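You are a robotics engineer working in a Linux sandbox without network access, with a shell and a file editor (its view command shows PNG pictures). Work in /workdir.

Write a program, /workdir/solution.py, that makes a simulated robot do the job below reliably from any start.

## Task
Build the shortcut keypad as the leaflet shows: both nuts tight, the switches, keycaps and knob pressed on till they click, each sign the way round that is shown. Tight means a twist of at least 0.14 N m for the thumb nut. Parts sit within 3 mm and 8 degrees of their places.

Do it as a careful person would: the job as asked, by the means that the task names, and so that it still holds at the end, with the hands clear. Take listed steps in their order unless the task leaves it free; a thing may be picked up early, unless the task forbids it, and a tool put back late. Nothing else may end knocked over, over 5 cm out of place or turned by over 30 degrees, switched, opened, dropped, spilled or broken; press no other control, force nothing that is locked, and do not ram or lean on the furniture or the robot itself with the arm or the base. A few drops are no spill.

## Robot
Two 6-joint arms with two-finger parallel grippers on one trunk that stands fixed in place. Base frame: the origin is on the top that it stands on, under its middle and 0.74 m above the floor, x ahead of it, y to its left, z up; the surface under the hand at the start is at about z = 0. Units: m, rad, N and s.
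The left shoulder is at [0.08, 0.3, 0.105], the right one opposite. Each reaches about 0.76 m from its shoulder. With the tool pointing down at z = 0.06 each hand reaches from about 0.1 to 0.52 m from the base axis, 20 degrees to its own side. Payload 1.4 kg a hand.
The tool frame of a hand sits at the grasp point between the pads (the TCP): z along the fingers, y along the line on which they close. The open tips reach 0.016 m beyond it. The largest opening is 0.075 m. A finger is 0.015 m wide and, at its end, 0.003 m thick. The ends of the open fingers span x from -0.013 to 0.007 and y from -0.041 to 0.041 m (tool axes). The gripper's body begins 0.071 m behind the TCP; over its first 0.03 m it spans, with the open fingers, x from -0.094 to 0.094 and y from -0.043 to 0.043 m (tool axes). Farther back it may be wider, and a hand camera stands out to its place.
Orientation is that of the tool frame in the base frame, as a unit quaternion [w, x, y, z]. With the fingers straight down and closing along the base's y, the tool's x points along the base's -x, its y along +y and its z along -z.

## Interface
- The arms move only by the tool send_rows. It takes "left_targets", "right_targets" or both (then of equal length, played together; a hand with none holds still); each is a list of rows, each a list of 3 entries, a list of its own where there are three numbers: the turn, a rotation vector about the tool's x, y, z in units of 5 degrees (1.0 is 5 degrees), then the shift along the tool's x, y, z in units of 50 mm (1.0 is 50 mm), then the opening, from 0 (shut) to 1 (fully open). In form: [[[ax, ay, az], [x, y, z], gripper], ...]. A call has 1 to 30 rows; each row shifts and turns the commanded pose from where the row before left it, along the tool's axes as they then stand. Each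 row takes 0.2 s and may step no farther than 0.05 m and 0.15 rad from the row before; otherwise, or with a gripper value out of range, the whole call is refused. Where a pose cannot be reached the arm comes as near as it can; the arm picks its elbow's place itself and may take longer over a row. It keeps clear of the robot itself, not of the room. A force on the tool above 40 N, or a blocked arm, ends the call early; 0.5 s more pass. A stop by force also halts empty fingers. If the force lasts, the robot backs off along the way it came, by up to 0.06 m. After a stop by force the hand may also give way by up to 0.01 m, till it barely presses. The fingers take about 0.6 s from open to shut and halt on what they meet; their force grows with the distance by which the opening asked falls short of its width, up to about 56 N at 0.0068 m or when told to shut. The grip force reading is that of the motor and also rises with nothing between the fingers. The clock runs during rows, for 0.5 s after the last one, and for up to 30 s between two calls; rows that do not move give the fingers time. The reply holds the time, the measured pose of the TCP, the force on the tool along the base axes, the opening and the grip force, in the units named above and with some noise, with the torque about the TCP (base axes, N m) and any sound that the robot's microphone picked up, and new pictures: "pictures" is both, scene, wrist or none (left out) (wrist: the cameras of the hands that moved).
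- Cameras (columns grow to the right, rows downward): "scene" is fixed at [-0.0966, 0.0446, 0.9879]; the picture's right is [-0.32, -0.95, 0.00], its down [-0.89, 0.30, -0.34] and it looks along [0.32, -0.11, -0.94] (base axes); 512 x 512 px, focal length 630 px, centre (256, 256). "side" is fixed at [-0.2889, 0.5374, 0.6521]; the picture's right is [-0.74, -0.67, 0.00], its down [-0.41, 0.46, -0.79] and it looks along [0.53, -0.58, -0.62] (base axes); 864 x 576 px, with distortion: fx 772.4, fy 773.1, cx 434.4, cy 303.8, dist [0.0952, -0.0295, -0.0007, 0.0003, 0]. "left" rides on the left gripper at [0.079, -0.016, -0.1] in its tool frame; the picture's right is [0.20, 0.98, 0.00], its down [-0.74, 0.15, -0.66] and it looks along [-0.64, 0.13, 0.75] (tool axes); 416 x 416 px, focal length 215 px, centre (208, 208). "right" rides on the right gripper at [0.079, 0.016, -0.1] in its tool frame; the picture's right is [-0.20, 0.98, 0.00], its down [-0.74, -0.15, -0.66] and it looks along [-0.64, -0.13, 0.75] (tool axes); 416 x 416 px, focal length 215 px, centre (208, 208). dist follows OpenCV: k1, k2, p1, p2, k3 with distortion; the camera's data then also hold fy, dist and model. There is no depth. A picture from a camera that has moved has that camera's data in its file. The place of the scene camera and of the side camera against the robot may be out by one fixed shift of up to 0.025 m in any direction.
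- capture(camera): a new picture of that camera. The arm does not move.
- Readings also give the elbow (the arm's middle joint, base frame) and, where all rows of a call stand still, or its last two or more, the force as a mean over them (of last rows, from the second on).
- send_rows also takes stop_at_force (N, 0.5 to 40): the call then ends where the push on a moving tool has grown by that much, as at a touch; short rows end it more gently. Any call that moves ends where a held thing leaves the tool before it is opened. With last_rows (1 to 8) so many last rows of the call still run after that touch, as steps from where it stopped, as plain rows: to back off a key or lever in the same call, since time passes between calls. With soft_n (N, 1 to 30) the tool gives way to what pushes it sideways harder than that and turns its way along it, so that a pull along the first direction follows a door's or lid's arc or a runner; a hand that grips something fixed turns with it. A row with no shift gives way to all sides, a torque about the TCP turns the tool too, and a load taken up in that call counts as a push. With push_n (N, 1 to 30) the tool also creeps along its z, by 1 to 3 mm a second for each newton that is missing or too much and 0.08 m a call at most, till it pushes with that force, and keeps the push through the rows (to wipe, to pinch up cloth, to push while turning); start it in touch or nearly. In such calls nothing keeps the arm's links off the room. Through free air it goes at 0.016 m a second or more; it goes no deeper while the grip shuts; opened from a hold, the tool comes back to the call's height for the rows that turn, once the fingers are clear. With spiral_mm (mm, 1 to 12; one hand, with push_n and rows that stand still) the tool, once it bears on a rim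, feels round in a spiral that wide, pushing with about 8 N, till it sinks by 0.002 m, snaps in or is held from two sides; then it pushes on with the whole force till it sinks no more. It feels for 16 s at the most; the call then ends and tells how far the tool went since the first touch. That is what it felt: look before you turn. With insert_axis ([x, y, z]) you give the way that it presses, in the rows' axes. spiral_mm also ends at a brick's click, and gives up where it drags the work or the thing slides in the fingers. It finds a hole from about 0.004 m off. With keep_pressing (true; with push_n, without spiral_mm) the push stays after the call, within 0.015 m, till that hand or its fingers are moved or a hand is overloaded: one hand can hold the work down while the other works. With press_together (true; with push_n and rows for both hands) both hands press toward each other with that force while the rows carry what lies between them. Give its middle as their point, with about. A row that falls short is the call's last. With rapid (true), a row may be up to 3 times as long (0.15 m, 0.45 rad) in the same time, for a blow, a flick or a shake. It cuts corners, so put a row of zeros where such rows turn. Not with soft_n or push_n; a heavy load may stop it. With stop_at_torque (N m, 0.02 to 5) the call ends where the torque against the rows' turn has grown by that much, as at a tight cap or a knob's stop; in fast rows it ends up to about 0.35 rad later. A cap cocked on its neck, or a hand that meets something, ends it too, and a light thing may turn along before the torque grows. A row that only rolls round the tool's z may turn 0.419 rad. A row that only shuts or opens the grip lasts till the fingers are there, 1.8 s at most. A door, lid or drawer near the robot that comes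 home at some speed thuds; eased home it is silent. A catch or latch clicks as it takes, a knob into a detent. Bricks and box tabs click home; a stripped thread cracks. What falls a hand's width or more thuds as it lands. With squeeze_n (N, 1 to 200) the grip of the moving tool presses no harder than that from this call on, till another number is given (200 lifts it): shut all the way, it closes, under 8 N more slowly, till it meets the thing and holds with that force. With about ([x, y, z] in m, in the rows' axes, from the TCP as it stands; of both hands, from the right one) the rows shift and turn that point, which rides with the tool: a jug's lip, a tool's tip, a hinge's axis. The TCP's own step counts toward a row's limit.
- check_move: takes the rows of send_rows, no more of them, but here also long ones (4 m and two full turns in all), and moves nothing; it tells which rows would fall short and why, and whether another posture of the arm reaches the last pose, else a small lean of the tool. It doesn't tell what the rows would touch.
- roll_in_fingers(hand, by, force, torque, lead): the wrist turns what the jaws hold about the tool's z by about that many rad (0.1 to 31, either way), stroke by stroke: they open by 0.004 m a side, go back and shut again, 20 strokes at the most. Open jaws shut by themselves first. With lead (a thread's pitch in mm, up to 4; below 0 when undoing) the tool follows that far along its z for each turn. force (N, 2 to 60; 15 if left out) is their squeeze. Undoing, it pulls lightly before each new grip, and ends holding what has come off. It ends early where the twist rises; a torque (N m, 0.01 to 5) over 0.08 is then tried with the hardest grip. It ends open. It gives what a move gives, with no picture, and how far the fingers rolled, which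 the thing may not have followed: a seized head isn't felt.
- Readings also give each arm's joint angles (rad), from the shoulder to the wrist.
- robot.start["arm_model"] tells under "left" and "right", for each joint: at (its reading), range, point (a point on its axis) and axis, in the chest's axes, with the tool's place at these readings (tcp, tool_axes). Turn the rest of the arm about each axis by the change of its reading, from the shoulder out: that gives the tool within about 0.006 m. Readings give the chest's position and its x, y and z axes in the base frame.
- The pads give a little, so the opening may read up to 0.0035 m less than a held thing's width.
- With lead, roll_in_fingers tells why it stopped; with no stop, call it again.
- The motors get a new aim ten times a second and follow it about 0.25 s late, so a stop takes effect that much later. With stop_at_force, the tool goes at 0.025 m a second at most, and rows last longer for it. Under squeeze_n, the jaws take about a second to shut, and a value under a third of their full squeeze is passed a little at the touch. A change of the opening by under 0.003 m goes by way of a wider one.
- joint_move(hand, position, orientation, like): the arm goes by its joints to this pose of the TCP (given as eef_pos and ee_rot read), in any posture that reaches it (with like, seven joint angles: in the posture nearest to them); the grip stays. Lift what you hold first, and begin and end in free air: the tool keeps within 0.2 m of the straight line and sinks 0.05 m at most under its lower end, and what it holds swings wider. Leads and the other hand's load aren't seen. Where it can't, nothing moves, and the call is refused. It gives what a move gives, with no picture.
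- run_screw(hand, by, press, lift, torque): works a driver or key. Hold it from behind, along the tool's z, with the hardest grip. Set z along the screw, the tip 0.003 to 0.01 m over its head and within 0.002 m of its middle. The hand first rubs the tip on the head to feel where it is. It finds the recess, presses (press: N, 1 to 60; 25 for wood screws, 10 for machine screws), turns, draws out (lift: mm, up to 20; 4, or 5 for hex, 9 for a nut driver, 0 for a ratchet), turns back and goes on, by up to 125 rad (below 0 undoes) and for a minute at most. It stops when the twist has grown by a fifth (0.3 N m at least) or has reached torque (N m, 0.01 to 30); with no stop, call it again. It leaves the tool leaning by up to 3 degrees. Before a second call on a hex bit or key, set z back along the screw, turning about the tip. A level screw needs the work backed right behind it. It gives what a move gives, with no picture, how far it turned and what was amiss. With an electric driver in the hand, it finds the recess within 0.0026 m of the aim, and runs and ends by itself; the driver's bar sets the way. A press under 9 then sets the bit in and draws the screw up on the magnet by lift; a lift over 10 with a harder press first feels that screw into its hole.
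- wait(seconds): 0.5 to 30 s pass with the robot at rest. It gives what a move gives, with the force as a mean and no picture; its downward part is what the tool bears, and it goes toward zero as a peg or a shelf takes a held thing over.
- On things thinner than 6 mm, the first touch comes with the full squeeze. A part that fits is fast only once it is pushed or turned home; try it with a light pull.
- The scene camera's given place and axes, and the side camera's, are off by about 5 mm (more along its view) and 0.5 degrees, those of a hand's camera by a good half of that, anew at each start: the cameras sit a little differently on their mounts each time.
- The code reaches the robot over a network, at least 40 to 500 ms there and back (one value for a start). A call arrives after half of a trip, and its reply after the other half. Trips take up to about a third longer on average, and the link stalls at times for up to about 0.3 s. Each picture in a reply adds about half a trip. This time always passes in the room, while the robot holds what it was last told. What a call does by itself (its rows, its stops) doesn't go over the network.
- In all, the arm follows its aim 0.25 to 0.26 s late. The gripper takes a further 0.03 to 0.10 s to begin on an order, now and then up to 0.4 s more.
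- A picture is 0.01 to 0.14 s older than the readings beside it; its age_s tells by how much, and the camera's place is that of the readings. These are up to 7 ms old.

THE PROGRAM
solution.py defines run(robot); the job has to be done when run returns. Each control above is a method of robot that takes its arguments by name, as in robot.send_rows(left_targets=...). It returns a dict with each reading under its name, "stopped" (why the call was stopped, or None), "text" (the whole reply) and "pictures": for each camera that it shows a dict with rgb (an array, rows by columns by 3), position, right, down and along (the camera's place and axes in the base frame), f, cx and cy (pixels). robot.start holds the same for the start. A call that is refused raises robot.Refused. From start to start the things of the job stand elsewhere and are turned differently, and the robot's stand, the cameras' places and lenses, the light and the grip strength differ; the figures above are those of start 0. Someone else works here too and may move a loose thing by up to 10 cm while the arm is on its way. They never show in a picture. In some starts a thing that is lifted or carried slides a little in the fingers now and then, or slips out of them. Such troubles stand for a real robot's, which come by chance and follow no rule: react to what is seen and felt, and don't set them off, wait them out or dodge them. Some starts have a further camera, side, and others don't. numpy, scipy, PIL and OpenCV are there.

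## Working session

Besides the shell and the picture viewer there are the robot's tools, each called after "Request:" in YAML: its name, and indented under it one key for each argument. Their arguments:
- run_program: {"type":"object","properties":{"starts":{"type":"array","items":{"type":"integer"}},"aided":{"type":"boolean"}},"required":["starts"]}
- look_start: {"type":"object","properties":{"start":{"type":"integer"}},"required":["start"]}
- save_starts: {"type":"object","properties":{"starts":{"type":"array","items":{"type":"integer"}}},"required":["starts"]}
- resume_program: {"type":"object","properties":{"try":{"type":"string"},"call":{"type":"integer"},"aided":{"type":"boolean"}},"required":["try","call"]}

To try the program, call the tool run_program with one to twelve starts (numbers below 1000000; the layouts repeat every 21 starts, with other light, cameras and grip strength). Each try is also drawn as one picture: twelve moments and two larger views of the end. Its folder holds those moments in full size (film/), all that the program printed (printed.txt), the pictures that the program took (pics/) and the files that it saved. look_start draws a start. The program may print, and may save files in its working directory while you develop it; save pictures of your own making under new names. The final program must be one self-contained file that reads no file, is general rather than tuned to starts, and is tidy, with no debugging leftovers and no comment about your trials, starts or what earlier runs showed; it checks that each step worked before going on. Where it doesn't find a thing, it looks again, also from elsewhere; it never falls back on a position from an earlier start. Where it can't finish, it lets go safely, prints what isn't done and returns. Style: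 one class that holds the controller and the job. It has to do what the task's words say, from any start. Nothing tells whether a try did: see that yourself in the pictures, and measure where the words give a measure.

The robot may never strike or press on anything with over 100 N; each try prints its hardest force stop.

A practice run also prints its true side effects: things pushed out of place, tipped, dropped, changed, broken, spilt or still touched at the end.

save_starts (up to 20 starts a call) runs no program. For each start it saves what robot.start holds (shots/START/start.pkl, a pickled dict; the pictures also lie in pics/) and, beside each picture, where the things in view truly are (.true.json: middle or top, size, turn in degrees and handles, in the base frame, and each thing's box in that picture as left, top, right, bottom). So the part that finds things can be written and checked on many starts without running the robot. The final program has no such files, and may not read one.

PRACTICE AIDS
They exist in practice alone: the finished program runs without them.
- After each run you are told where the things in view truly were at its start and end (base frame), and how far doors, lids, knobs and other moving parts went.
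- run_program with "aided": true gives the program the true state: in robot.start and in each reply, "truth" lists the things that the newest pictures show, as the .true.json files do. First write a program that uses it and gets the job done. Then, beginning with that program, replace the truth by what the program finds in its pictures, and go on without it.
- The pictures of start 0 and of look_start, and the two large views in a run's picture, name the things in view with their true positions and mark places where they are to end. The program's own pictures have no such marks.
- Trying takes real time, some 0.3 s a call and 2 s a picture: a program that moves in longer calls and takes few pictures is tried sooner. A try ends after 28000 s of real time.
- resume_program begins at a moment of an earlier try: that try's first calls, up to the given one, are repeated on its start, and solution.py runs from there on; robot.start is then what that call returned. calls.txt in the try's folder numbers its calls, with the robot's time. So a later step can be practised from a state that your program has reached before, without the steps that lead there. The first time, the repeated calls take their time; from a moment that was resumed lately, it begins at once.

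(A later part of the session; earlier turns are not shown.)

```bash
cd /workdir; cat src/40_find.py; cat hs3.py; cat lv.sh; cat sm.py; cat hs2.py
```

```text
    # ------------------------------------------------------------------ finding the parts

    def chart(self, views, middle, half, pixel, floor=0.0):
        """A map of what lies on a floor round a point, with the direction of its edges as a doubled angle."""
        size = tuple(int(2 * extent / pixel) for extent in np.broadcast_to(half, 2))
        total, edges, weight = 0.0, 0.0, 1e-12
        for view in views:
            image, worth = self.flatten(view, level(*middle, floor + 9 * MM), size, pixel)
            worth = cv2.erode(worth.astype(np.float32), np.ones((3, 3))) ** 4
            down, right = np.gradient(image, axis=(0, 1))
            field = ((down - 1j * right) ** 2).sum(2) / ((down ** 2 + right ** 2).sum(2) + 50)
            total, edges, weight = total + image * worth[..., None], edges + field * worth, weight + worth
        places = np.stack(np.meshgrid(*(pixel * (np.arange(n) - (n - 1) / 2) for n in size)), -1) + middle
        image, edges = (total / weight[..., None]).clip(0, 255).astype(np.uint8), edges / weight
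        offsets = np.add.outer(1j * span(15 * MM, pixel), span(15 * MM, pixel))
        ring = np.exp(-0.5 * ((abs(offsets) - 9.5 * MM) / (2.5 * MM)) ** 2 + 2j * np.angle(offsets))
        arcs = [ring * np.exp(6 * np.cos(np.angle(offsets) - angle * DEG)) for angle in range(0, 360, 45)]
        closed = np.sort([-correlate(edges, arc / abs(arc).sum()) for arc in arcs], 0)
        return Record(image=image, plain=cv2.medianBlur(image, 7), edges=edges, seen=weight > 1e-5, places=places,
                      pixel=pixel, floor=floor, spots=cv2.GaussianBlur(closed[:3].mean(0), (0, 0), 1))

    @staticmethod
    def peaks(response, chart, count):
        """The rows and columns of a map's highest peaks."""
        highest = maximum_filter(response, int(20 * MM / chart.pixel))
        rows, columns = np.nonzero((response == highest) & (response > 0) & chart.seen)
        best = np.argsort(-response[rows, columns])[:count]
        return rows[best], columns[best]

    def spot_small(self, thing, chart):
        """Rough poses where the map has the part's colour inside a small outline, and how closed that is."""
        free = ~self.taken(chart.places, thing, chart.floor > 0)
        best = self.peaks(chart.spots * likeness(chart.plain, thing.colours) * free - 0.04, chart, 5)
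        return zip(level(*chart.places[best].T, chart.floor), np.minimum(chart.spots[best] / 0.3, 1) ** 0.5)

    def spot_long(self, thing, chart):
        """Rough poses where the map has the part's colour and edges that run like its outline."""
        kind, alike = thing.kind, likeness(chart.image, thing.colours) * chart.seen
        x, y = np.meshgrid(*[span(0.135, chart.pixel)] * 2)
        yaws, responses = np.arange(0, 360 if kind is BASE else 180, 3) * DEG, []
        for yaw in yaws:
            own = np.stack([x, y], -1) @ turn([0, 0, yaw])[:2, :2]
            past = abs(own - kind.middle[:2]) - kind.half[:2]
            outline = np.exp(-0.5 * (past.max(2) / (3 * MM)) ** 2 + 2j * yaw) * np.where(past.argmax(2), 1, -2)
            outside = (abs(own - kind.patch.middle[:2]) - kind.patch.half[:2]).max(2)
            body = (outside < 0) - 0.5 * ((outside > 0) & (outside < kind.patch.half[1] / 2))
            responses.append(correlate(chart.edges, outline / abs(outline).sum()).clip(0)
                             * correlate(alike, body / body.sum()).clip(0))
        best = self.peaks(np.max(responses, 0), chart, 3)
        height = chart.floor + 5 * MM * (kind is not BASE)
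        return level(*chart.places[best].T, height, yaws[np.argmax(responses, 0)[best]])

    @staticmethod
    def under(places, thing):
        own = (places - thing.pose[:2, 3]) @ thing.pose[:2, :2]
        return (abs(own - thing.kind.middle[:2]) < thing.kind.half[:2] + 4 * MM).all(-1)

    def taken(self, places, sought, on_keypad=False):
        """Which places, on the table or on the keypad, belong to other parts or to the leaflet."""
        taken = ~self.under(places, self.base) if on_keypad else (places - self.rear[:2, 3]) @ self.rear[:2, 0] > 0
        for thing in self.things:
            if thing is not sought and thing.pose is not None and not (on_keypad and thing.kind.long):
                taken = taken | self.under(places, thing)
        return taken

    def best_views(self, views, point, count):
        worths = np.array([self.flatten(view, level(*point), (5, 5), 4 * MM)[1].min() for view in views])
        return [views[i] for i in np.argsort(-worths)[:count] if worths[i] > 0.3 * worths.max()]

    def examine_small(self, thing, views, rough, closed=1.0):
        """Fits a small part near a rough pose, also lying over if it may have tumbled.  The fit tells how sure
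        it is, from 0 to 1."""
        views, fits = self.best_views(views, rough[:3, 3], 3), [Record(sure=0.0)]
        for form in thing.forms[:None if thing.upset else 1] if views else []:
            x, y, yaw = grid(span(6, 1.5), span(6, 1.5), np.arange(0, 360 / (form.kind.turns or 360), 15))
            poses = level(rough[0, 3] + x * MM, rough[1, 3] + y * MM, rough[2, 3], yaw * DEG)
            found = [self.search([view], form.shape, poses, [2, 2, 0.5, 0.1, 0.1, 8]) for view in views]
            sures = [closed * score * self.coloured(thing, form.kind, [view], pose)
                     for view, (pose, score) in zip(views, found)]
            fits.append(Record(**vars(form), sure=np.mean(sorted(sures)[-2:]), pose=found[np.argmax(sures)][0]))
        return max(fits, key=lambda fit: fit.sure)

    def examine_long(self, thing, views, rough):
        """The same for a long part, which may lie raised or aslant."""
        views = [view for view in views if self.visible(view, thing.shape, rough)[1].sum() > 40]
        views = sorted(views, key=lambda view: norm(view.camera[:3, 3] - rough[:3, 3]))[:4]
        if not views:
            return Record(sure=0.0)
        flat = thing.kind is BASE
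        x, y, z, yaw = grid(span(8, 2), span(8 if flat else 4, 2), [0] if flat else [-5, 0, 5], span(2, 2))
        spread = [3, 3, 1, 0.3, 0.3, 2] if flat else [3, 3, 4, 10, 3, 2]
        pose, score = self.search(views, thing.shape, rough @ level(x * MM, y * MM, z * MM, yaw * DEG), spread, 1.3)
        for pitch in (-24, 24) if not flat else ():
            other = self.search(views, thing.shape, pose @ level((pitch + span(2, 1)) * MM), spread)
            if other[1] > 1.05 * score:
                pose, score = other
                break
        return Record(sure=score * self.coloured(thing, thing.kind, views, pose), pose=pose)

    def coloured(self, thing, kind, views, pose):
        """How well the pictures show a part's colour where the part would be."""
        length, width = (kind.patch.half[:2] * 1.6 / MM).astype(int)
        plane = pose @ level(*kind.patch.middle[:2], min(kind.top, 9 * MM))
        patches = [self.flatten(view, plane, (length, width), MM) for view in views]
        colours = np.vstack([image[worth > 0] for image, worth in patches])
        return np.percentile(likeness(colours, thing.colours), 70) if len(colours) > 20 else 0.0

    def find(self, thing, views, chart):
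        """All that may be the part on a map.  What a hand has gone to in vain before counts for less."""
        if thing.kind.long:
            fits = [self.examine_long(thing, views, rough @ level(yaw=yaw))
                    for rough in self.spot_long(thing, chart) for yaw in (0, np.pi)[:1 + (thing.kind is BOARD)]]
        else:
            fits = [self.examine_small(thing, views, *spot) for spot in self.spot_small(thing, chart)]
        for fit, tool in itertools.product(fits, thing.tried):
            if fit.sure and norm((fit.pose - tool)[:2, 3]) < 15 * MM:
                fit.sure *= 0.88
        return [fit for fit in fits if fit.sure > (0.33 if thing.kind.long else 0.2)]

    @staticmethod
    def adopt(thing, fits):
        """Takes the surest of the fits for a part; gives whether there is one."""
        if fits:
            vars(thing).update(vars(max(fits, key=lambda fit: fit.sure)))
        return bool(fits)

    def assign(self, things, options):
        """Gives each part one of its fits, so that no two share a place and all together are surest."""
        places = np.array([fit.pose[:2, 3] for fits in options for fit in fits]).reshape(-1, 2)
        places = [place for i, place in enumerate(places) if (norm(places[:i] - place, axis=1) > 14 * MM).all()]
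        table = [[[fit for fit in fits if norm(fit.pose[:2, 3] - place) < 14 * MM] for place in places]
                 for fits in options]
        merits = [[max([fit.sure - 0.2 for fit in fits], default=0) for fits in row] for row in table]
        for row, column in zip(*linear_sum_assignment(merits, maximize=True)):
            self.adopt(things[row], table[row][column])

    def find_parts(self):
        """Finds what it can in the survey, and what else stands on the table."""
        wide = self.chart(self.views, *self.table, 3 * MM)
        self.find_robot()
        for thing in (self.plate, self.board, self.base):
            if not self.adopt(thing, self.find(thing, self.views, wide)) and not self.locate(thing):
                raise Stuck('the %s is nowhere to be seen' % thing.name)
            if thing is self.plate:
                self.find_neighbours(wide)
        near = self.chart(self.views, *self.table, 1.5 * MM)
        self.assign(self.things[3:], [self.find(thing, self.views, near) for thing in self.things[3:]])
        grey = cv2.cvtColor(wide.image, cv2.COLOR_RGB2GRAY)
        known = maximum_filter(self.taken(wide.places, None), 3)
        self.clutter = cKDTree(wide.places[(grey < 0.72 * cv2.medianBlur(grey, 15)) & wide.seen & ~known])

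    def find_robot(self):
        """Notes where the robot's mast and feet stand: as poses, half sizes and radii of rounded boxes."""
        views = [view for view in self.views if self.visible(view, MAST, np.eye(4))[1].sum() > 25]
        rough = level(*grid(span(21, 3), span(21, 3)) * MM)
        mast = self.search(views, MAST, rough, [3, 3, 1, 0.1, 0.1, 0.1], 1.3)[0]
        for height, radius in (0.05, 0.051), (0.1, 0.036), (0.4, 0.025):
            self.fixtures.append((mast, [0, 0, height], radius))
        for arm in self.arms:
            foot = twist(arm.errors[2]) @ level(*arm.points[0, :2])
            self.fixtures += [(foot, [0.033, 0.1, 0.003], 0), (foot, [0, 0, 0.14], 0.04)]

    def find_neighbours(self, chart):
        """Notes the leaflet, which leans behind the plate, and the next kit, where this one's table ends."""
        white, (x, y) = chart.image.min(2).astype(np.float32), self.plate.pose[:2, 3]
        feet = level(*grid(x + np.arange(30, 130, 2) * MM, y, 0, span(14, 1) * DEG))
        lines = [carry(feet, grid(side * MM, span(0.18, 0.005), 0).T)[..., :2] for side in (5, -5)]
        beyond, before = (cv2.remap(white, np.float32((line - chart.places[0, 0]) / chart.pixel), None,
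                                    cv2.INTER_LINEAR) for line in lines)
        self.rear = feet[np.median(beyond - before, 1).argmax()]
        self.table = (0.26, y + 0.06), (0.32, 0.45)
        self.fixtures += [(self.rear @ twist([0, 0, 0, 0, 0.5, 0]) @ level(0.05, 0, 0.15), [0.05, 0.27, 0.17], 0),
                          (level(0.36, y - 0.75), [0.16, 0.36, 0.06], 0), (level(0.36, y - 0.9), [0.16, 0.36, 0.11], 0)]

    def locate(self, thing):
        """Looks for a part again: round where it was, then all over the table, then from other places.  One
        that has been dropped may also lie on the keypad."""
        rounds = [(self.views, self.table, aside) for aside in (0.12, -0.2)]
        if thing.pose is not None:
            middle = thing.pose[:2, 3]
            offs = [norm(view.camera[:2, 3] + 0.06 * view.camera[:2, 2] - middle) for view in self.views]
            rounds.insert(0, ([self.views[i] for i in np.argsort(offs)[:5]], (middle, 0.14 + thing.kind.half[0]), 0))
        pixel = (3 if thing.kind.long else 1.5) * MM
        for earlier, area, aside in rounds:
            views = [self.travel(view.arm, view.joints - [aside, 0, 0, 0, 0, aside], look=True)
                     for view in self.views if view in earlier]
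            charts = [self.chart(views, *area, pixel)]
            if thing.upset:
                charts += [self.chart(views, self.base.pose[:2, 3], 0.16, pixel, floor * MM) for floor in (12, 25)]
            if self.adopt(thing, [fit for chart in charts for fit in self.find(thing, views, chart)]):
                self.note('located', thing.name, thing.sure, thing.pose[:3, 3] / MM, [form.kind for form in thing.forms].index(thing.kind))
                return True
        thing.pose = None
        return False

    def confirm(self, thing, view):
        """Finds a part in a close picture, near where it was; of its equal poses, keeps the nearest."""
        examine = self.examine_long if thing.kind.long else self.examine_small
        fit, before = examine(thing, [view], thing.pose), heading(thing.pose)
        self.note('confirm', thing.name, fit.sure, (getattr(fit, 'pose', thing.pose) - thing.pose)[:3, 3] / MM, [form.kind for form in thing.forms].index(getattr(fit, 'kind', thing.kind)), view, getattr(fit, 'shape', thing.shape), getattr(fit, 'pose', thing.pose))
        if fit.sure < (0.26 if thing.kind.long else 0.18):
            return False
        self.adopt(thing, [fit])
        step = 2 * np.pi / (thing.kind.turns or 1000)
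        thing.pose = fit.pose @ level(yaw=step * round(wrap(before - heading(fit.pose)) / step))
        return True
import pickle,sys,glob,numpy as np
d=glob.glob('runs/'+sys.argv[1])[0];lo,hi=map(int,sys.argv[2:4]);keys=sys.argv[4].split(',')
L=pickle.load(open(d+'/log.pkl','rb'));notes={}
for l in open(d+'/log.txt'):
    w=l.split()
    if len(w)>2 and w[0].isdigit(): notes.setdefault(int(w[0]),[]).append(w[2])
for i in range(lo,hi+1):
    n,k,r=L[i]
    if n!='send_rows': continue
    a='left' if 'left_targets' in k else 'right';p=np.array(r[a+'_eef_pos'])
    T=[t for t in r.get('truth') or [] if any(x in t['name'] for x in keys)]
    if 'nut' in keys and T: T=[min(T,key=lambda t:np.linalg.norm(t['centre']-p))]
    T=['%s %d,%d z%d-%d t%d y%d'%(t['name'][:3],t['centre'][0]*1e3,t['centre'][1]*1e3,round(t['foot_top_z'][0]*1e3),round(t['foot_top_z'][1]*1e3),t['tilt'],t.get('yaw',t.get('turn',0))) for t in T]
    print(i,a[0],len(k[a+'_targets']),'%.0f,%.0f,%.0f'%tuple(p*1e3),'j%.0f'%np.degrees(r[a+'_joint angles'][6]),'F%d,%d,%d'%tuple(np.round(r[a+'_wrist_force'])),'T%.2f'%r[a+'_ft_torque'][2],'g%.1f/%d'%(r[a+'_finger_gap']*1e3,r[a+'_finger_force']),r.get('heard') or '','STOP' if r['stopped'] else '',';'.join(T),','.join(notes.get(i,[])))
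#!/bin/sh
# lv.sh run [grep -v pattern]
for r in runs/$1; do echo "== $r"; grep -v -E "trim|^ |${2:-xxx}" $r/log.txt | sed 's/-0\.0/0/g; s/ 0\.0\b/ 0/g' | cut -c1-130; done
# sm.py 'run*' : calls per step, mishaps, sounds
import sys,glob,re
for r in sorted(glob.glob('runs/'+sys.argv[1])):
    try: L=open(r+'/log.txt').read().split('\n')
    except: continue
    out=[];last=None
    rows=[l for l in L if re.match(r'\d+ \d+s ',l)]
    if not rows: continue
    cps=[(i,int(l.split()[0]),' '.join(l.split()[3:])) for i,l in enumerate(rows) if l.split()[2]=='checkpoint']+[(len(rows),int(rows[-1].split()[0]),'end')]
    for (i,c,n),(j,d,_) in zip(cps,cps[1:]):
        seg=rows[i:j];cnt=lambda k:sum(l.split()[2]==k for l in seg)
        n=n.split()[0][:4]+('' if len(n.split())<2 else n.split()[1][0])
        s='%s:%d'%(n,d-c)
        if cnt('aligned')>1: s+='h%d'%cnt('aligned')
        if cnt('plan')>1: s+='p%d'%cnt('plan')
        if cnt('MISHAP'): s+='M%d'%cnt('MISHAP')
        if any('pop' in l for l in seg): s+='POP'
        if d-c: out.append(s)
    print(r[5:],' '.join(out),'|',rows[-1].split()[0],'DONE' if 'DONE' in rows[-1] else ([l for l in L if l and not re.match(r'\d+ \d+s | ',l)] or [''])[-1][:70])
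import pickle,sys,glob
for d in sorted(glob.glob('runs/'+sys.argv[1])):
    L=pickle.load(open(d+'/log.pkl','rb'));notes={}
    for l in open(d+'/log.txt'):
        w=l.split()
        if len(w)>2 and w[0].isdigit() and w[2] in('checkpoint',): notes[int(w[0])]=' '.join(w[3:])
    out=[]
    for i,(n,k,r) in enumerate(L):
        if i in notes: out.append('|'+notes[i].split()[0][:4]+notes[i].split()[-1][0])
        h=r.get('heard')
        if h: out.append('%d:%s'%(i,h.replace(' ','')[:24]))
    print(d[9:],' '.join(out))
```

```bash
cd /workdir; python sm.py '058*'; python hs2.py '058*'; sed -n 1,218p src/30_camera.py | grep -n "def \|\"\"\"" 
```

```text
058_start105 boar:33 plat:31 firsn:135p2 secon:103 yells:553p2M5POP blues:45 reds:117p3M2 grees:49h2 brows:32 tealk:35 orank:136h4M1POP | 1299 
058_start106 boar:35 plat:33 firsn:187 secon:187h3 yells:60p2 blues:45 reds:47 grees:183h3p5M1 brows:63h2 tealk:413h2p16M4POP | 1283 
058_start107 boar:126h5p3M1 plat:31 firsn:118 secon:132p2 yells:115POP blues:40 reds:45 grees:57p2 brows:63p3 tealk:41 orank:374p4M1POP | 1172 
058_start108 boar:40 plat:53h2 firsn:204 secon:139h4 yells:297p17M3 | 763 
058_start110 boar:34 plat:34 firsn:116 secon:114 yells:45h2 blues:35 reds:43 grees:54 brows:55p2 tealk:331M1POP | 891 
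058_start111 boar:31 plat:32 firsn:131h2 secon:526p13M8 | 750 
058_start112 boar:38h2 plat:28 firsn:276p3 secon:113h2 yells:154POP blues:39 reds:32 grees:51 brows:38 tealk:342M1POP | 1141 
058_start113 boar:133h10 plat:39 firsn:103 secon:232p19M1 | 537 
058_start114 boar:52p2 plat:28 firsn:105 secon:120h2 yells:116POP blues:48 reds:36 grees:39 brows:41 tealk:33 orank:56p2 purpk:339M1POP | 1043 
058_start115 boar:28 plat:30 firsn:109 secon:227p4M2 yells:68p2M1 blues:36 reds:46 grees:296p15M5 | 870 
058_start117 boar:30 plat:31 firsn:103 secon:104 yells:37 blues:38 reds:174p5M4 grees:41 brows:48 tealk:49p2 orank:65p2 purpk:359p2M1POP | 1109 
058_start124 boar:53h4 plat:60p2M1 firsn:105 secon:108 yells:186h5POP blues:37 reds:133POP grees:93h3 brows:61p2 tealk:46h2 orank:139p3M3 | 1051 
start105 |boarb |platp |firsn |secon |yells 392:snap 394:pop 585:snap 588:pop 687:snap 690:pop 826:snap |blues 926:snap |reds 1044:snap |grees 1092:snap |brows 1124:snap |tealk 1159:snap |orank 1233:snap 1234:pop
start106 |boarb |platp |firsn |secon |yells 529:snap |blues 574:snap |reds 620:snap |grees 804:snap |brows 866:snap |tealk 1051:snap 1052:pop 1168:pop 1169:snap
start107 |boarb |platp |firsn |secon |yells 465:snap 467:pop 504:snap |blues 588:snap |reds 633:snap |grees 690:snap |brows 754:snap |tealk 795:snap |orank 829:snap 831:pop
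start108 |boarb |platp |firsn |secon |yells
start110 |boarb |platp |firsn |secon |yells 369:snap |blues 407:snap |reds 448:snap |grees 502:snap |brows 557:snap |tealk 588:snap,pop
start111 |boarb |platp |firsn |secon
start112 |boarb |platp |firsn |secon |yells 528:snap 531:pop 582:snap |blues 675:snap |reds 707:snap |grees 758:snap |brows 795:snap |tealk 834:snap 836:pop
start113 |boarb |platp |firsn |secon
start114 |boarb |platp |firsn |secon |yells 363:snap 365:pop 401:snap |blues 496:snap |reds 532:snap |grees 571:snap |brows 612:snap |tealk 643:snap |orank 699:snap |purpk 734:snap 736:pop
start115 |boarb |platp |firsn |secon |yells 489:snap |blues 524:snap |reds 571:snap |grees
start117 |boarb |platp |firsn |secon |yells 331:snap |blues 370:snap |reds 544:snap |grees 585:snap |brows 633:snap |tealk 680:snap |orank 746:snap |purpk 805:snap 807:pop
start124 |boarb |platp |firsn |secon |yells 448:snap 451:pop 492:snap |blues 576:snap |reds 618:snap 621:pop 663:snap |grees 802:snap |brows 863:snap |tealk 908:snap |orank
4:    def make_view(self, arm):
10:    def place_view(self, view):
11:        """Works out where a picture was taken from, and which of its pixels the gripper leaves free."""
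23:    def project(view, points):
27:    def cover(self, view, points):
32:    def flatten(view, plane, size, pixel):
33:        """The picture as if seen from straight above a plane (rows along y), and each pixel's worth."""
47:    def find_edges(self, view, points, tangents, reach):
48:        """For points of a model: how far off the best edge lies, along which normal, and how clear it is."""
64:    def visible(self, view, shape, poses):
65:        """The pixels of a shape's edge points at these poses, and which of them the camera can see."""
72:    def score(self, views, shape, poses, blur=1.0):
73:        """How well a shape's edges lie on the pictures' edges at each of the poses, from 0 to 1."""
87:    def search(self, views, shape, poses, spread, blur=1.0):
88:        """Fits a shape from the best of many rough poses; gives the pose and its score."""
95:    def track(self, views, shape, pose, spread, reaches):
96:        """Fits a shape's edges to the pictures.  The spread (mm and degrees, in the shape's frame) says how
97:        far the pose may be off."""
126:    def calibrate_mount(self, arm):
127:        """Finds the camera's place on the hand from the open fingers, which all its pictures have in common."""
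141:    def match_features(self):
142:        """Pairs of rays from two pictures that point at the same bit of the table or of what lies on it."""
167:    def calibrate_arms(self):
168:        """Fits both arms' errors so that matched rays meet, the lowest of them on the table."""
201:    def calibrate(self):
211:    def survey(self):
```

```bash
cd /workdir; grep -v -E "trim|^ " runs/058_start106/log.txt | sed 's/-0\.0/0/g; s/ 0\.0\b/ 0/g' | cut -c1-150 | awk '/checkpoint green/{p=1} p' | head -90
```

```text
624 974s checkpoint green switch
628 980s plan green switch True left True 3.6 0.00 2 [123.4 -59.2]
630 986s keypad 0.44 [0.3 0.1 -0.9 0.4 -1.5 0.8] #55
635 993s descend 2.5 6.5 4.4
638 998s confirm green switch 0.37 [-1.7 5.3 0] 0 #56 | z0-16 t0
642 1002s descend -0.64 4.0 5.8
647 1007s before 0.32 [-0.3 0.9 -0.1 0 0 -0.1] #57
648 1009s gap 14.4 [0.6 -0.8 -0.5] | z0-16 t0
651 1014s load 0.34 [-0.4 -0.1 -0.3 0 0 -0.1] #58 | z55-70 t0
651 1014s keypad 0.42 [-0.6 0 -0.2 0 1.1 -0.2] #59
652 1016s keypad 0.40 [-0.1 0.5 -0.2 0.1 0.2 0.1] #60
655 1019s aligned [0.9 -2.3 6.8 -1.6 0.3 -0.3] | z29-48 t11
657 1022s bear 1.5 [1.7 0.8 2.7 -0.1 0.4 -0.1] 5.6
658 1024s bear 1 [0.1 -0.6 3.6 -0.3 0 0.1] 2.6
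659 1026s bear 11 [-1.3 -1.0 4.6 -0.4 0.4 0.2] 15.8
661 1028s load 0.33 [0.1 0.1 -6.8 0 0.1 0] #61 | z28-44 t1
662 1030s keypad 0.42 [0.6 0.4 -0.1 0 0 0] #62
672 1040s aligned [-0.1 -1.0 4.7 -1.3 -0.1 0.1] | z34-52 t7
674 1043s bear 1.5 [5.9 -9.6 -1.3 -1.8 -1.2 -0.4] 2.2
675 1045s bear 1 [4.0 -6.8 -2.2 -1.0 -0.2 -0.1] 1.1
676 1047s bear 11 [-1.5 -0.7 -1.6 -0.4 0.3 0.1] 10.5
677 1048s eased [3.2 -6.4 -0.4 -0.5 0.2 0] tool [-6.4 3.2] [] | z25-41 t1
679 1051s left [] | z25-41 t0
679 1051s make_fast 3 4 0
682 1053s keypad 0.37 [-0.8 0 -0.2 -0.3 -0.2 -0.1] #63
684 1057s descend -4.7 4.0 4.1
687 1060s pressed green switch True 3 []
692 1071s keypad 0.41 [-1.4 -0.1 0.1 -0.3 0.7 -0.5] #64
694 1074s descend 0.03 4.0 7.4
697 1078s pressed red switch True 3 []
700 1080s keypad 0.44 [0.4 0.1 0.1 0.1 0 -0.1] #65
702 1083s descend 0.54 4.0 3.5
705 1086s pressed blue switch True 3 []
708 1089s keypad 0.43 [-0.3 -0.6 -0.1 -0.3 0.6 -0.1] #66
714 1096s descend 05 4.0 3.5
717 1099s pressed yellow switch True 3 []
717 1099s MISHAP the green switch does not sit in its place [] | z25-41 t0 [115.0 -65.0]
733 1127s located green switch 0.33 [125.3 -64.9 12.0] 0 | z25-41 t0
735 1127s plan green switch True right True 11.3 0.00 2 [123.7 -59.1]
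737 1138s keypad 0.48 [0.3 0.2 0 -0.3 0.1 0.6] #67
741 1143s descend -1.0 4.0 4.4
744 1146s confirm green switch 0.40 [-0.4 5.1 0.3] 1 #68 | z25-41 t0
748 1152s plan green switch False left False 16.3 4.2 2 [294.7 54.7]
750 1158s confirm green switch 0.04 [3.2 -7.3 0] 0 #69 | z25-41 t0
762 1180s located green switch 0.36 [125.8 -67.2 25.1] 1 | z25-41 t0
766 1189s plan green switch False left False 18.8 0.00 2 [280.0 80.0]
768 1195s confirm green switch 0.39 [-2.4 -2.3 -0.2] 0 #70 | z25-41 t0
772 1200s plan green switch True right True 4.6 0.00 2 [123.4 -59.4]
774 1206s keypad 0.46 [0 0.3 -0.2 0.1 0.3 -0.3] #71
779 1212s descend -0.10 4.0 4.7
782 1215s confirm green switch 0.46 [1.5 3.3 0.1] 0 #72 | z25-41 t0
786 1219s descend -0.58 4.0 5.4
791 1224s before 0.40 [0.9 1.5 0 0 0 1.3] #73
792 1226s gap 14.7 [1.7 1.5 -0.4] | z25-41 t2
795 1229s load 0.36 [-0.1 -0.2 -2.0 0.1 0 0.1] #74 | z57-73 t1
795 1229s keypad 0.47 [0.3 -0.8 0.1 0.3 -0.7 0.5] #75
796 1231s keypad 0.42 [-0.3 0.6 0 0.5 -0.2 -0.5] #76
800 1235s aligned [-1.1 -1.2 6.9 -1.3 0.8 1.1] | z33-51 t9
802 1239s bear 1.5 [1.7 0.6 -1.2 0.2 -0.4 0.6] 5.6
803 1241s bear 1 [0.1 -1.2 -3.5 0.3 0 0.3] 1.8
804 1242s bear 11 [0.3 -0.1 -3.3 0.3 -0.1 0.1] 13.8
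805 1243s eased [-0.2 -0.8 -2.6 0.4 0 0.3] tool [-0.8 -0.2] ['snap'] | z19-36 t2
807 1246s left ['snap'] | z20-35 t0
807 1246s checkpoint brown switch
811 1251s plan brown switch True left True 3.6 0.00 2 [122.9 -35.5]
813 1257s keypad 0.44 [0.7 -0.6 -0.6 -0.9 -1.8 0.9] #77
819 1265s descend 2.4 6.5 5.2
822 1270s confirm brown switch 0.29 [-1.8 -1.5 -0.2] 0 #78 | z0-16 t0
828 1276s descend -0.33 4.0 5.5
834 1282s before 0.30 [0.9 1.9 -0.1 0 0 1.3] #79
835 1284s gap 14.7 [1.2 1.0 -0.4] | z0-16 t0
838 1289s load 0.36 [-0.3 -0.1 0.1 0 0 -0.1] #80 | z56-73 t2
838 1289s keypad 0.41 [-0.3 1.1 0 0.8 1.2 -0.1] #81
839 1291s keypad 0.35 [0 0.7 -0.2 0.5 0.2 -0.2] #82
849 1300s aligned [0.8 -2.3 2.7 -0.8 -0.5 0.3] | z26-45 t11
851 1304s bear 1.5 [1.1 -0.6 1.7 0 -0.2 0.2] 7.4
852 1306s bear 1 [0.9 -1.8 2.5 -0.5 -0.2 0.4] 4.9
853 1307s bear 11 [-0.9 -1.1 3.8 -0.5 0.2 0.5] 15.5
855 1309s load 0.29 [0 0.5 -1.2 -0.1 0 0.3] #83 | z30-46 t1
856 1311s keypad 0.36 [1.3 -0.1 -0.2 -0.2 -0.7 0.3] #84
863 1318s aligned [-0.4 -0.5 3.6 -2.0 -0.2 -0.3] | z27-45 t7
865 1321s bear 1.5 [0.3 -2.6 -2.1 -0.6 -0.3 -0.1] 2.3
866 1323s bear 1 [-0.3 -1.3 -1.9 0.1 0.7 -0.1] 2.0
867 1325s bear 11 [-1.6 -0.3 -0.7 0.3 0.8 0] 14.7
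868 1326s eased [-1.3 0 0.1 0.4 0.6 -0.1] tool [0.0 -1.3] ['snap'] | z20-35 t1
870 1328s left ['snap'] | z20-35 t0
870 1328s checkpoint teal keycap
874 1335s plan teal keycap True right False 7.4 0.00 2 [280.0 -80.0]
876 1340s confirm teal keycap 0.50 [2.2 -0.7 0.1] 0 #85 | z0-11 t0
880 1344s descend -1.8 4.0 6.1
```

```bash
cd /workdir; grep -h cpu runs/058*/printed.txt | tr '\n' ' '; for r in runs/058_start11[03] runs/058_start105; do ls -l --time-style=full-iso $r/cp_*.pkl $r/log.pkl | awk '{print substr($7,1,8),$9}' | sed 's/runs.*\///' | sort | tr '\n' ' '; echo; done
```

```text
cpu 152 cpu 206 cpu 248 cpu 141 cpu 134 cpu 204 cpu 163 cpu 145 cpu 165 cpu 194 cpu 185 cpu 165 06:57:58 cp_board.pkl 06:59:29 cp_plate.pkl 07:00:44 cp_first_nut.pkl 07:06:15 cp_second_nut.pkl 07:11:27 cp_yellow_switch.pkl 07:13:05 cp_blue_switch.pkl 07:14:19 cp_red_switch.pkl 07:15:51 cp_green_switch.pkl 07:18:00 cp_brown_switch.pkl 07:19:52 cp_teal_keycap.pkl 07:30:20 log.pkl 
06:58:34 cp_board.pkl 07:03:56 cp_plate.pkl 07:05:13 cp_first_nut.pkl 07:09:52 cp_second_nut.pkl 07:14:58 log.pkl 
06:57:33 cp_board.pkl 06:59:19 cp_plate.pkl 07:00:25 cp_first_nut.pkl 07:06:44 cp_second_nut.pkl 07:12:09 cp_yellow_switch.pkl 07:32:45 cp_blue_switch.pkl 07:34:05 cp_red_switch.pkl 07:37:39 cp_green_switch.pkl 07:39:37 cp_brown_switch.pkl 07:40:49 cp_teal_keycap.pkl 07:42:01 cp_orange_keycap.pkl 07:46:35 log.pkl 
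```

```bash
cd /workdir; for a in "058_start107 790 797 teal,red" "058_start107 824 833 orange,blue" "058_start110 584 591 teal,red" "058_start112 830 838 teal,red" "058_start114 695 702 orange,blue" "058_start114 730 738 purple,yellow" "058_start117 742 749 orange,blue" "058_start117 801 809 purple,yellow"; do echo $a; python hs3.py $a; done; grep -h -E "^(79[0-9]|82[5-9]|83[0-3]) .*(descend|sunk|bear|eased|aligned)" runs/058_start107/log.txt | cut -c1-110
```

```text
058_start107 790 797 teal,red
790 l 22 246,-33,69 j-33 F0,-2,0 T0.02 g17.2/36   red 250,-33 z20-35 t0 y171;tea 249,-35 z48-60 t2 y-99 load,keypad
791 l 2 248,-29,58 j-34 F0,-1,0 T0.05 g17.2/36   red 250,-33 z20-35 t0 y171;tea 251,-31 z37-49 t2 y-99 keypad,trim
792 l 1 247,-31,62 j-34 F0,1,0 T0.03 g17.2/36   red 250,-33 z20-35 t0 y171;tea 251,-32 z42-53 t2 y-99 trim
793 l 1 247,-32,62 j-34 F1,0,0 T0.02 g17.2/36   red 250,-33 z20-35 t0 y171;tea 251,-33 z42-53 t2 y-99 trim,aligned
794 l 5 246,-31,52 j-34 F0,0,2 T0.01 g17.2/36   red 250,-33 z20-35 t0 y171;tea 250,-33 z32-44 t2 y-99 descend,sunk
795 l 4 247,-32,50 j-34 F-2,0,8 T0.01 g17.2/36 snap  red 250,-33 z20-35 t0 y171;tea 250,-33 z31-43 t2 y-99 bear
796 l 1 247,-32,52 j-34 F0,-1,2 T-0.03 g17.2/36   red 250,-33 z20-35 t0 y171;tea 250,-33 z31-43 t2 y-99 eased
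797 l 1 247,-32,52 j-34 F0,0,1 T-0.02 g27.1/0   red 250,-33 z20-35 t0 y171;tea 250,-33 z32-43 t0 y-99 
058_start107 824 833 orange,blue
825 r 25 246,-60,74 j-22 F0,0,1 T0.00 g16.8/36   blu 246,-57 z20-35 t0 y81;ora 248,-58 z53-65 t4 y-100 load,keypad
826 r 2 246,-59,60 j-22 F0,2,0 T0.00 g16.8/36   blu 246,-57 z20-35 t0 y81;ora 249,-57 z39-51 t4 y-100 keypad,trim
827 r 1 245,-60,59 j-23 F1,1,-1 T0.03 g16.8/36   blu 246,-57 z20-35 t0 y81;ora 247,-57 z38-50 t4 y-99 trim
828 r 1 244,-58,61 j-23 F0,0,0 T-0.03 g16.8/36   blu 246,-57 z20-35 t0 y81;ora 246,-56 z39-52 t4 y-99 trim,aligned
829 r 5 244,-60,52 j-23 F0,1,2 T-0.04 g16.8/36 snap  blu 246,-57 z20-35 t0 y81;ora 246,-57 z31-43 t3 y-99 
830 r 3 244,-59,52 j-22 F0,0,4 T0.03 g16.8/36   blu 246,-57 z20-35 t0 y81;ora 246,-57 z31-43 t3 y-99 descend,sunk
831 r 3 244,-59,51 j-23 F0,2,13 T0.01 g16.8/36 pop  blu 246,-57 z19-35 t0 y81;ora 246,-57 z31-43 t4 y-99 bear
832 r 1 245,-59,52 j-23 F1,0,2 T0.01 g16.8/35   blu 246,-57 z19-35 t1 y81;ora 246,-57 z31-43 t4 y-99 eased
833 r 1 245,-59,52 j-23 F0,0,1 T0.02 g27.0/0   blu 246,-56 z20-35 t0 y81;ora 246,-56 z32-43 t0 y-99 
058_start110 584 591 teal,red
584 l 14 230,384,74 j-99 F0,-1,0 T0.01 g17.0/34   red 226,384 z20-35 t0 y-174;tea 229,384 z53-65 t1 y-84 load,keypad
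585 l 2 232,384,62 j-99 F0,0,1 T0.00 g17.0/33   red 226,384 z20-35 t0 y-174;tea 231,384 z42-54 t3 y-84 keypad,trim
586 l 1 229,384,60 j-99 F2,-1,0 T-0.01 g17.0/34   red 226,384 z20-35 t0 y-174;tea 229,383 z39-51 t3 y-84 trim
587 l 1 228,385,60 j-99 F1,0,1 T-0.03 g17.0/34   red 226,384 z20-35 t0 y-174;tea 227,384 z40-52 t3 y-84 trim,aligned
588 l 4 226,384,52 j-99 F-1,0,0 T-0.01 g17.0/34 snap, pop  red 225,384 z20-35 t1 y-174;tea 225,384 z32-43 t1 y-83 
589 l 2 227,384,51 j-99 F0,-1,3 T-0.01 g17.0/34   red 226,384 z19-35 t1 y-174;tea 225,384 z31-43 t1 y-83 
590 l 2 227,384,51 j-98 F0,-1,6 T-0.05 g17.0/34   red 226,384 z19-35 t0 y-174;tea 226,384 z31-43 t1 y-83 descend,sunk
591 l 4 227,383,51 j-99 F1,1,9 T-0.02 g17.0/34   red 226,384 z19-35 t0 y-174;tea 226,384 z31-42 t1 y-83 bear
058_start112 830 838 teal,red
830 l 1 257,224,63 j101 F-1,1,-2 T-0.07 g17.0/35   red 254,224 z20-35 t0 y-89;tea 256,222 z41-53 t2 y-89 trim
831 l 1 257,225,63 j101 F0,0,-1 T0.00 g17.0/36   red 254,224 z20-35 t0 y-89;tea 256,222 z41-53 t2 y-89 trim
832 l 1 257,225,63 j101 F0,0,0 T0.00 g17.0/35   red 254,224 z20-35 t0 y-89;tea 256,222 z41-53 t2 y-89 trim
833 l 1 257,226,62 j101 F1,-1,1 T-0.01 g17.0/36   red 254,224 z20-35 t0 y-89;tea 256,222 z41-53 t2 y-89 aligned
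834 l 4 256,227,52 j101 F-2,0,5 T0.00 g17.0/36 snap  red 254,224 z20-35 t0 y-89;tea 254,224 z32-43 t0 y-89 descend,sunk
835 l 5 254,228,52 j101 F1,1,12 T0.01 g17.0/36   red 254,224 z20-35 t0 y-89;tea 254,224 z32-43 t1 y-89 bear
836 l 1 255,228,53 j101 F0,-2,0 T0.03 g17.0/35 pop  red 254,224 z20-35 t1 y-89;tea 254,224 z32-43 t1 y-89 eased
837 l 1 254,228,52 j101 F0,0,0 T0.04 g27.1/0   red 254,224 z20-35 t0 y-89;tea 254,224 z32-43 t0 y-88 
838 l 2 252,228,72 j101 F0,-1,-2 T0.02 g27.1/0   red 254,224 z20-35 t0 y-89;tea 254,224 z32-43 t0 y-88 left,make_fast
058_start114 695 702 orange,blue
695 r 9 247,-73,72 j-32 F0,0,0 T-0.01 g17.1/37   blu 246,-78 z20-35 t0 y178;ora 249,-80 z50-62 t0 y-91 load,keypad
696 r 2 245,-71,60 j-31 F1,1,0 T-0.01 g17.1/37   blu 246,-78 z20-35 t0 y178;ora 248,-78 z39-51 t1 y-92 keypad,trim
697 r 1 245,-71,61 j-31 F1,1,-1 T-0.01 g17.1/37   blu 246,-78 z20-35 t0 y178;ora 248,-78 z40-51 t1 y-92 trim
698 r 1 244,-71,61 j-31 F1,0,0 T0.00 g17.1/37   blu 246,-78 z20-35 t0 y178;ora 246,-78 z39-51 t1 y-92 trim,aligned
699 r 4 243,-71,52 j-31 F-1,0,3 T0.03 g17.1/37 snap  blu 246,-78 z20-35 t0 y178;ora 246,-78 z32-43 t0 y-92 
700 r 3 243,-71,52 j-31 F-1,-1,4 T0.01 g17.1/37   blu 246,-78 z20-35 t0 y178;ora 246,-78 z32-43 t0 y-92 descend,sunk
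701 r 3 243,-71,52 j-31 F1,2,10 T-0.02 g17.1/37   blu 246,-78 z20-35 t0 y178;ora 246,-78 z32-43 t0 y-92 bear
702 r 1 244,-72,53 j-31 F1,1,0 T-0.03 g17.1/37   blu 246,-78 z20-35 t0 y178;ora 246,-78 z32-43 t0 y-92 eased
058_start114 730 738 purple,yellow
730 r 1 243,-94,62 j-34 F0,0,-1 T0.04 g16.9/34   yel 245,-102 z20-35 t0 y-91;pur 246,-102 z40-52 t2 y-91 trim
731 r 1 244,-94,62 j-34 F0,-1,0 T0.02 g16.9/35   yel 245,-102 z20-35 t0 y-91;pur 246,-102 z40-52 t2 y-91 trim
732 r 1 244,-94,62 j-34 F0,0,0 T0.01 g16.9/35   yel 245,-102 z20-35 t0 y-91;pur 246,-102 z40-52 t2 y-91 trim
733 r 1 245,-95,63 j-34 F0,0,1 T0.02 g16.9/35   yel 245,-102 z20-35 t0 y-91;pur 246,-102 z40-52 t2 y-91 trim,aligned
734 r 5 244,-96,54 j-34 F-1,0,2 T-0.02 g16.9/34 snap  yel 245,-102 z20-35 t0 y-91;pur 245,-103 z32-43 t1 y-92 
735 r 3 244,-96,53 j-34 F0,0,5 T0.06 g16.9/35   yel 245,-102 z20-35 t0 y-91;pur 245,-103 z32-43 t1 y-92 descend,sunk
736 r 3 244,-95,52 j-34 F1,1,12 T-0.04 g16.9/35 pop  yel 245,-102 z19-35 t0 y-91;pur 245,-102 z31-43 t2 y-92 bear
737 r 1 244,-96,54 j-34 F0,1,3 T-0.03 g16.9/35   yel 245,-102 z19-35 t1 y-91;pur 245,-103 z31-43 t1 y-92 eased
738 r 1 244,-96,53 j-34 F0,0,1 T0.01 g26.8/0   yel 245,-102 z20-35 t0 y-91;pur 245,-102 z32-43 t0 y-92 
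058_start117 742 749 orange,blue
742 l 1 270,143,58 j-45 F2,-2,0 T0.03 g17.3/35   blu 271,144 z20-35 t0 y-88;ora 271,142 z41-52 t1 y-88 trim
743 l 1 270,145,58 j-45 F1,0,0 T-0.04 g17.3/35   blu 271,144 z20-35 t0 y-88;ora 272,144 z41-52 t1 y-88 trim
744 l 1 270,144,58 j-45 F0,0,0 T-0.01 g17.3/35   blu 271,144 z20-35 t0 y-88;ora 272,143 z41-52 t1 y-88 trim
745 l 1 270,144,58 j-45 F-1,0,1 T-0.02 g17.3/35   blu 271,144 z20-35 t0 y-88;ora 272,143 z41-52 t1 y-88 trim,aligned
746 l 4 269,144,49 j-45 F1,0,0 T0.03 g17.3/35 snap  blu 271,144 z20-35 t0 y-88;ora 271,144 z32-43 t1 y-88 descend,sunk
747 l 3 269,144,48 j-45 F1,-2,11 T0.00 g17.3/35   blu 271,144 z20-35 t0 y-89;ora 271,144 z32-43 t1 y-88 bear
748 l 1 269,145,49 j-45 F-1,1,0 T0.01 g17.3/35   blu 271,144 z20-35 t0 y-89;ora 271,144 z32-43 t1 y-88 eased
749 l 1 270,145,49 j-45 F0,-1,0 T-0.03 g26.8/0   blu 271,144 z20-35 t0 y-88;ora 271,144 z32-43 t0 y-88 
058_start117 801 809 purple,yellow
801 l 2 270,120,58 j-42 F0,0,0 T0.01 g17.1/35   yel 272,120 z20-35 t0 y91;pur 273,120 z41-52 t0 y-88 keypad,trim
802 l 1 270,119,58 j-42 F1,0,0 T-0.01 g17.1/36   yel 272,120 z20-35 t0 y91;pur 272,119 z41-52 t1 y-88 trim
803 l 1 270,119,59 j-42 F0,0,0 T-0.01 g17.1/35   yel 272,120 z20-35 t0 y91;pur 272,119 z41-52 t1 y-88 trim
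804 l 1 270,119,59 j-42 F0,2,0 T0.02 g17.1/35   yel 272,120 z20-35 t0 y91;pur 272,119 z41-52 t1 y-88 trim,aligned
805 l 4 269,120,50 j-42 F0,1,1 T-0.03 g17.1/35 snap  yel 272,120 z20-35 t0 y91;pur 272,120 z32-44 t2 y-88 
806 l 3 270,120,49 j-42 F-1,2,3 T0.00 g17.1/34   yel 272,120 z20-35 t0 y91;pur 272,120 z31-43 t2 y-88 descend,sunk
807 l 3 270,120,48 j-42 F1,0,9 T0.03 g17.1/35 pop  yel 272,120 z19-35 t0 y91;pur 272,120 z31-43 t1 y-88 bear
808 l 1 270,120,49 j-42 F0,1,3 T-0.05 g17.1/34   yel 272,120 z19-35 t1 y91;pur 272,120 z31-43 t1 y-88 eased
809 l 1 271,120,49 j-42 F0,0,0 T0.02 g27.1/0   yel 272,120 z20-35 t0 y91;pur 272,120 z32-43 t0 y-88 
793 1137s aligned [1.0 0.7 5.0 1.4 -0.7 -0.2] | z42-53 t2
794 1139s descend 5.1 4.0 1.9
794 1139s sunk [-0.4 0.2 -5.2 0.8 0.3 -0.1] | z32-44 t2
795 1140s bear 8 [1.2 -0.8 -3.0 0.4 0.1 -0.2] 8.5
796 1141s eased [0.4 0.3 -1.5 0.7 0.2 -0.2] tool [-0.4 0.3] ['snap'] | z31-43 t2
828 1186s aligned [-0.8 0.3 5.1 1.3 0.8 0.4] | z39-52 t4
830 1188s descend 3.8 6.5 4.3
830 1188s sunk [0.5 1.1 -4.2 0.9 -0.7 0.3] | z31-43 t3
831 1190s bear 8 [-1.0 -1.0 -1.3 0.2 -0.2 0.2] 13.2
832 1190s eased [0.0 0.6 -0.3 0.5 -0.3 0.2] tool [0.0 -0.6] ['snap', 'pop'] | z31-43 t4
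```

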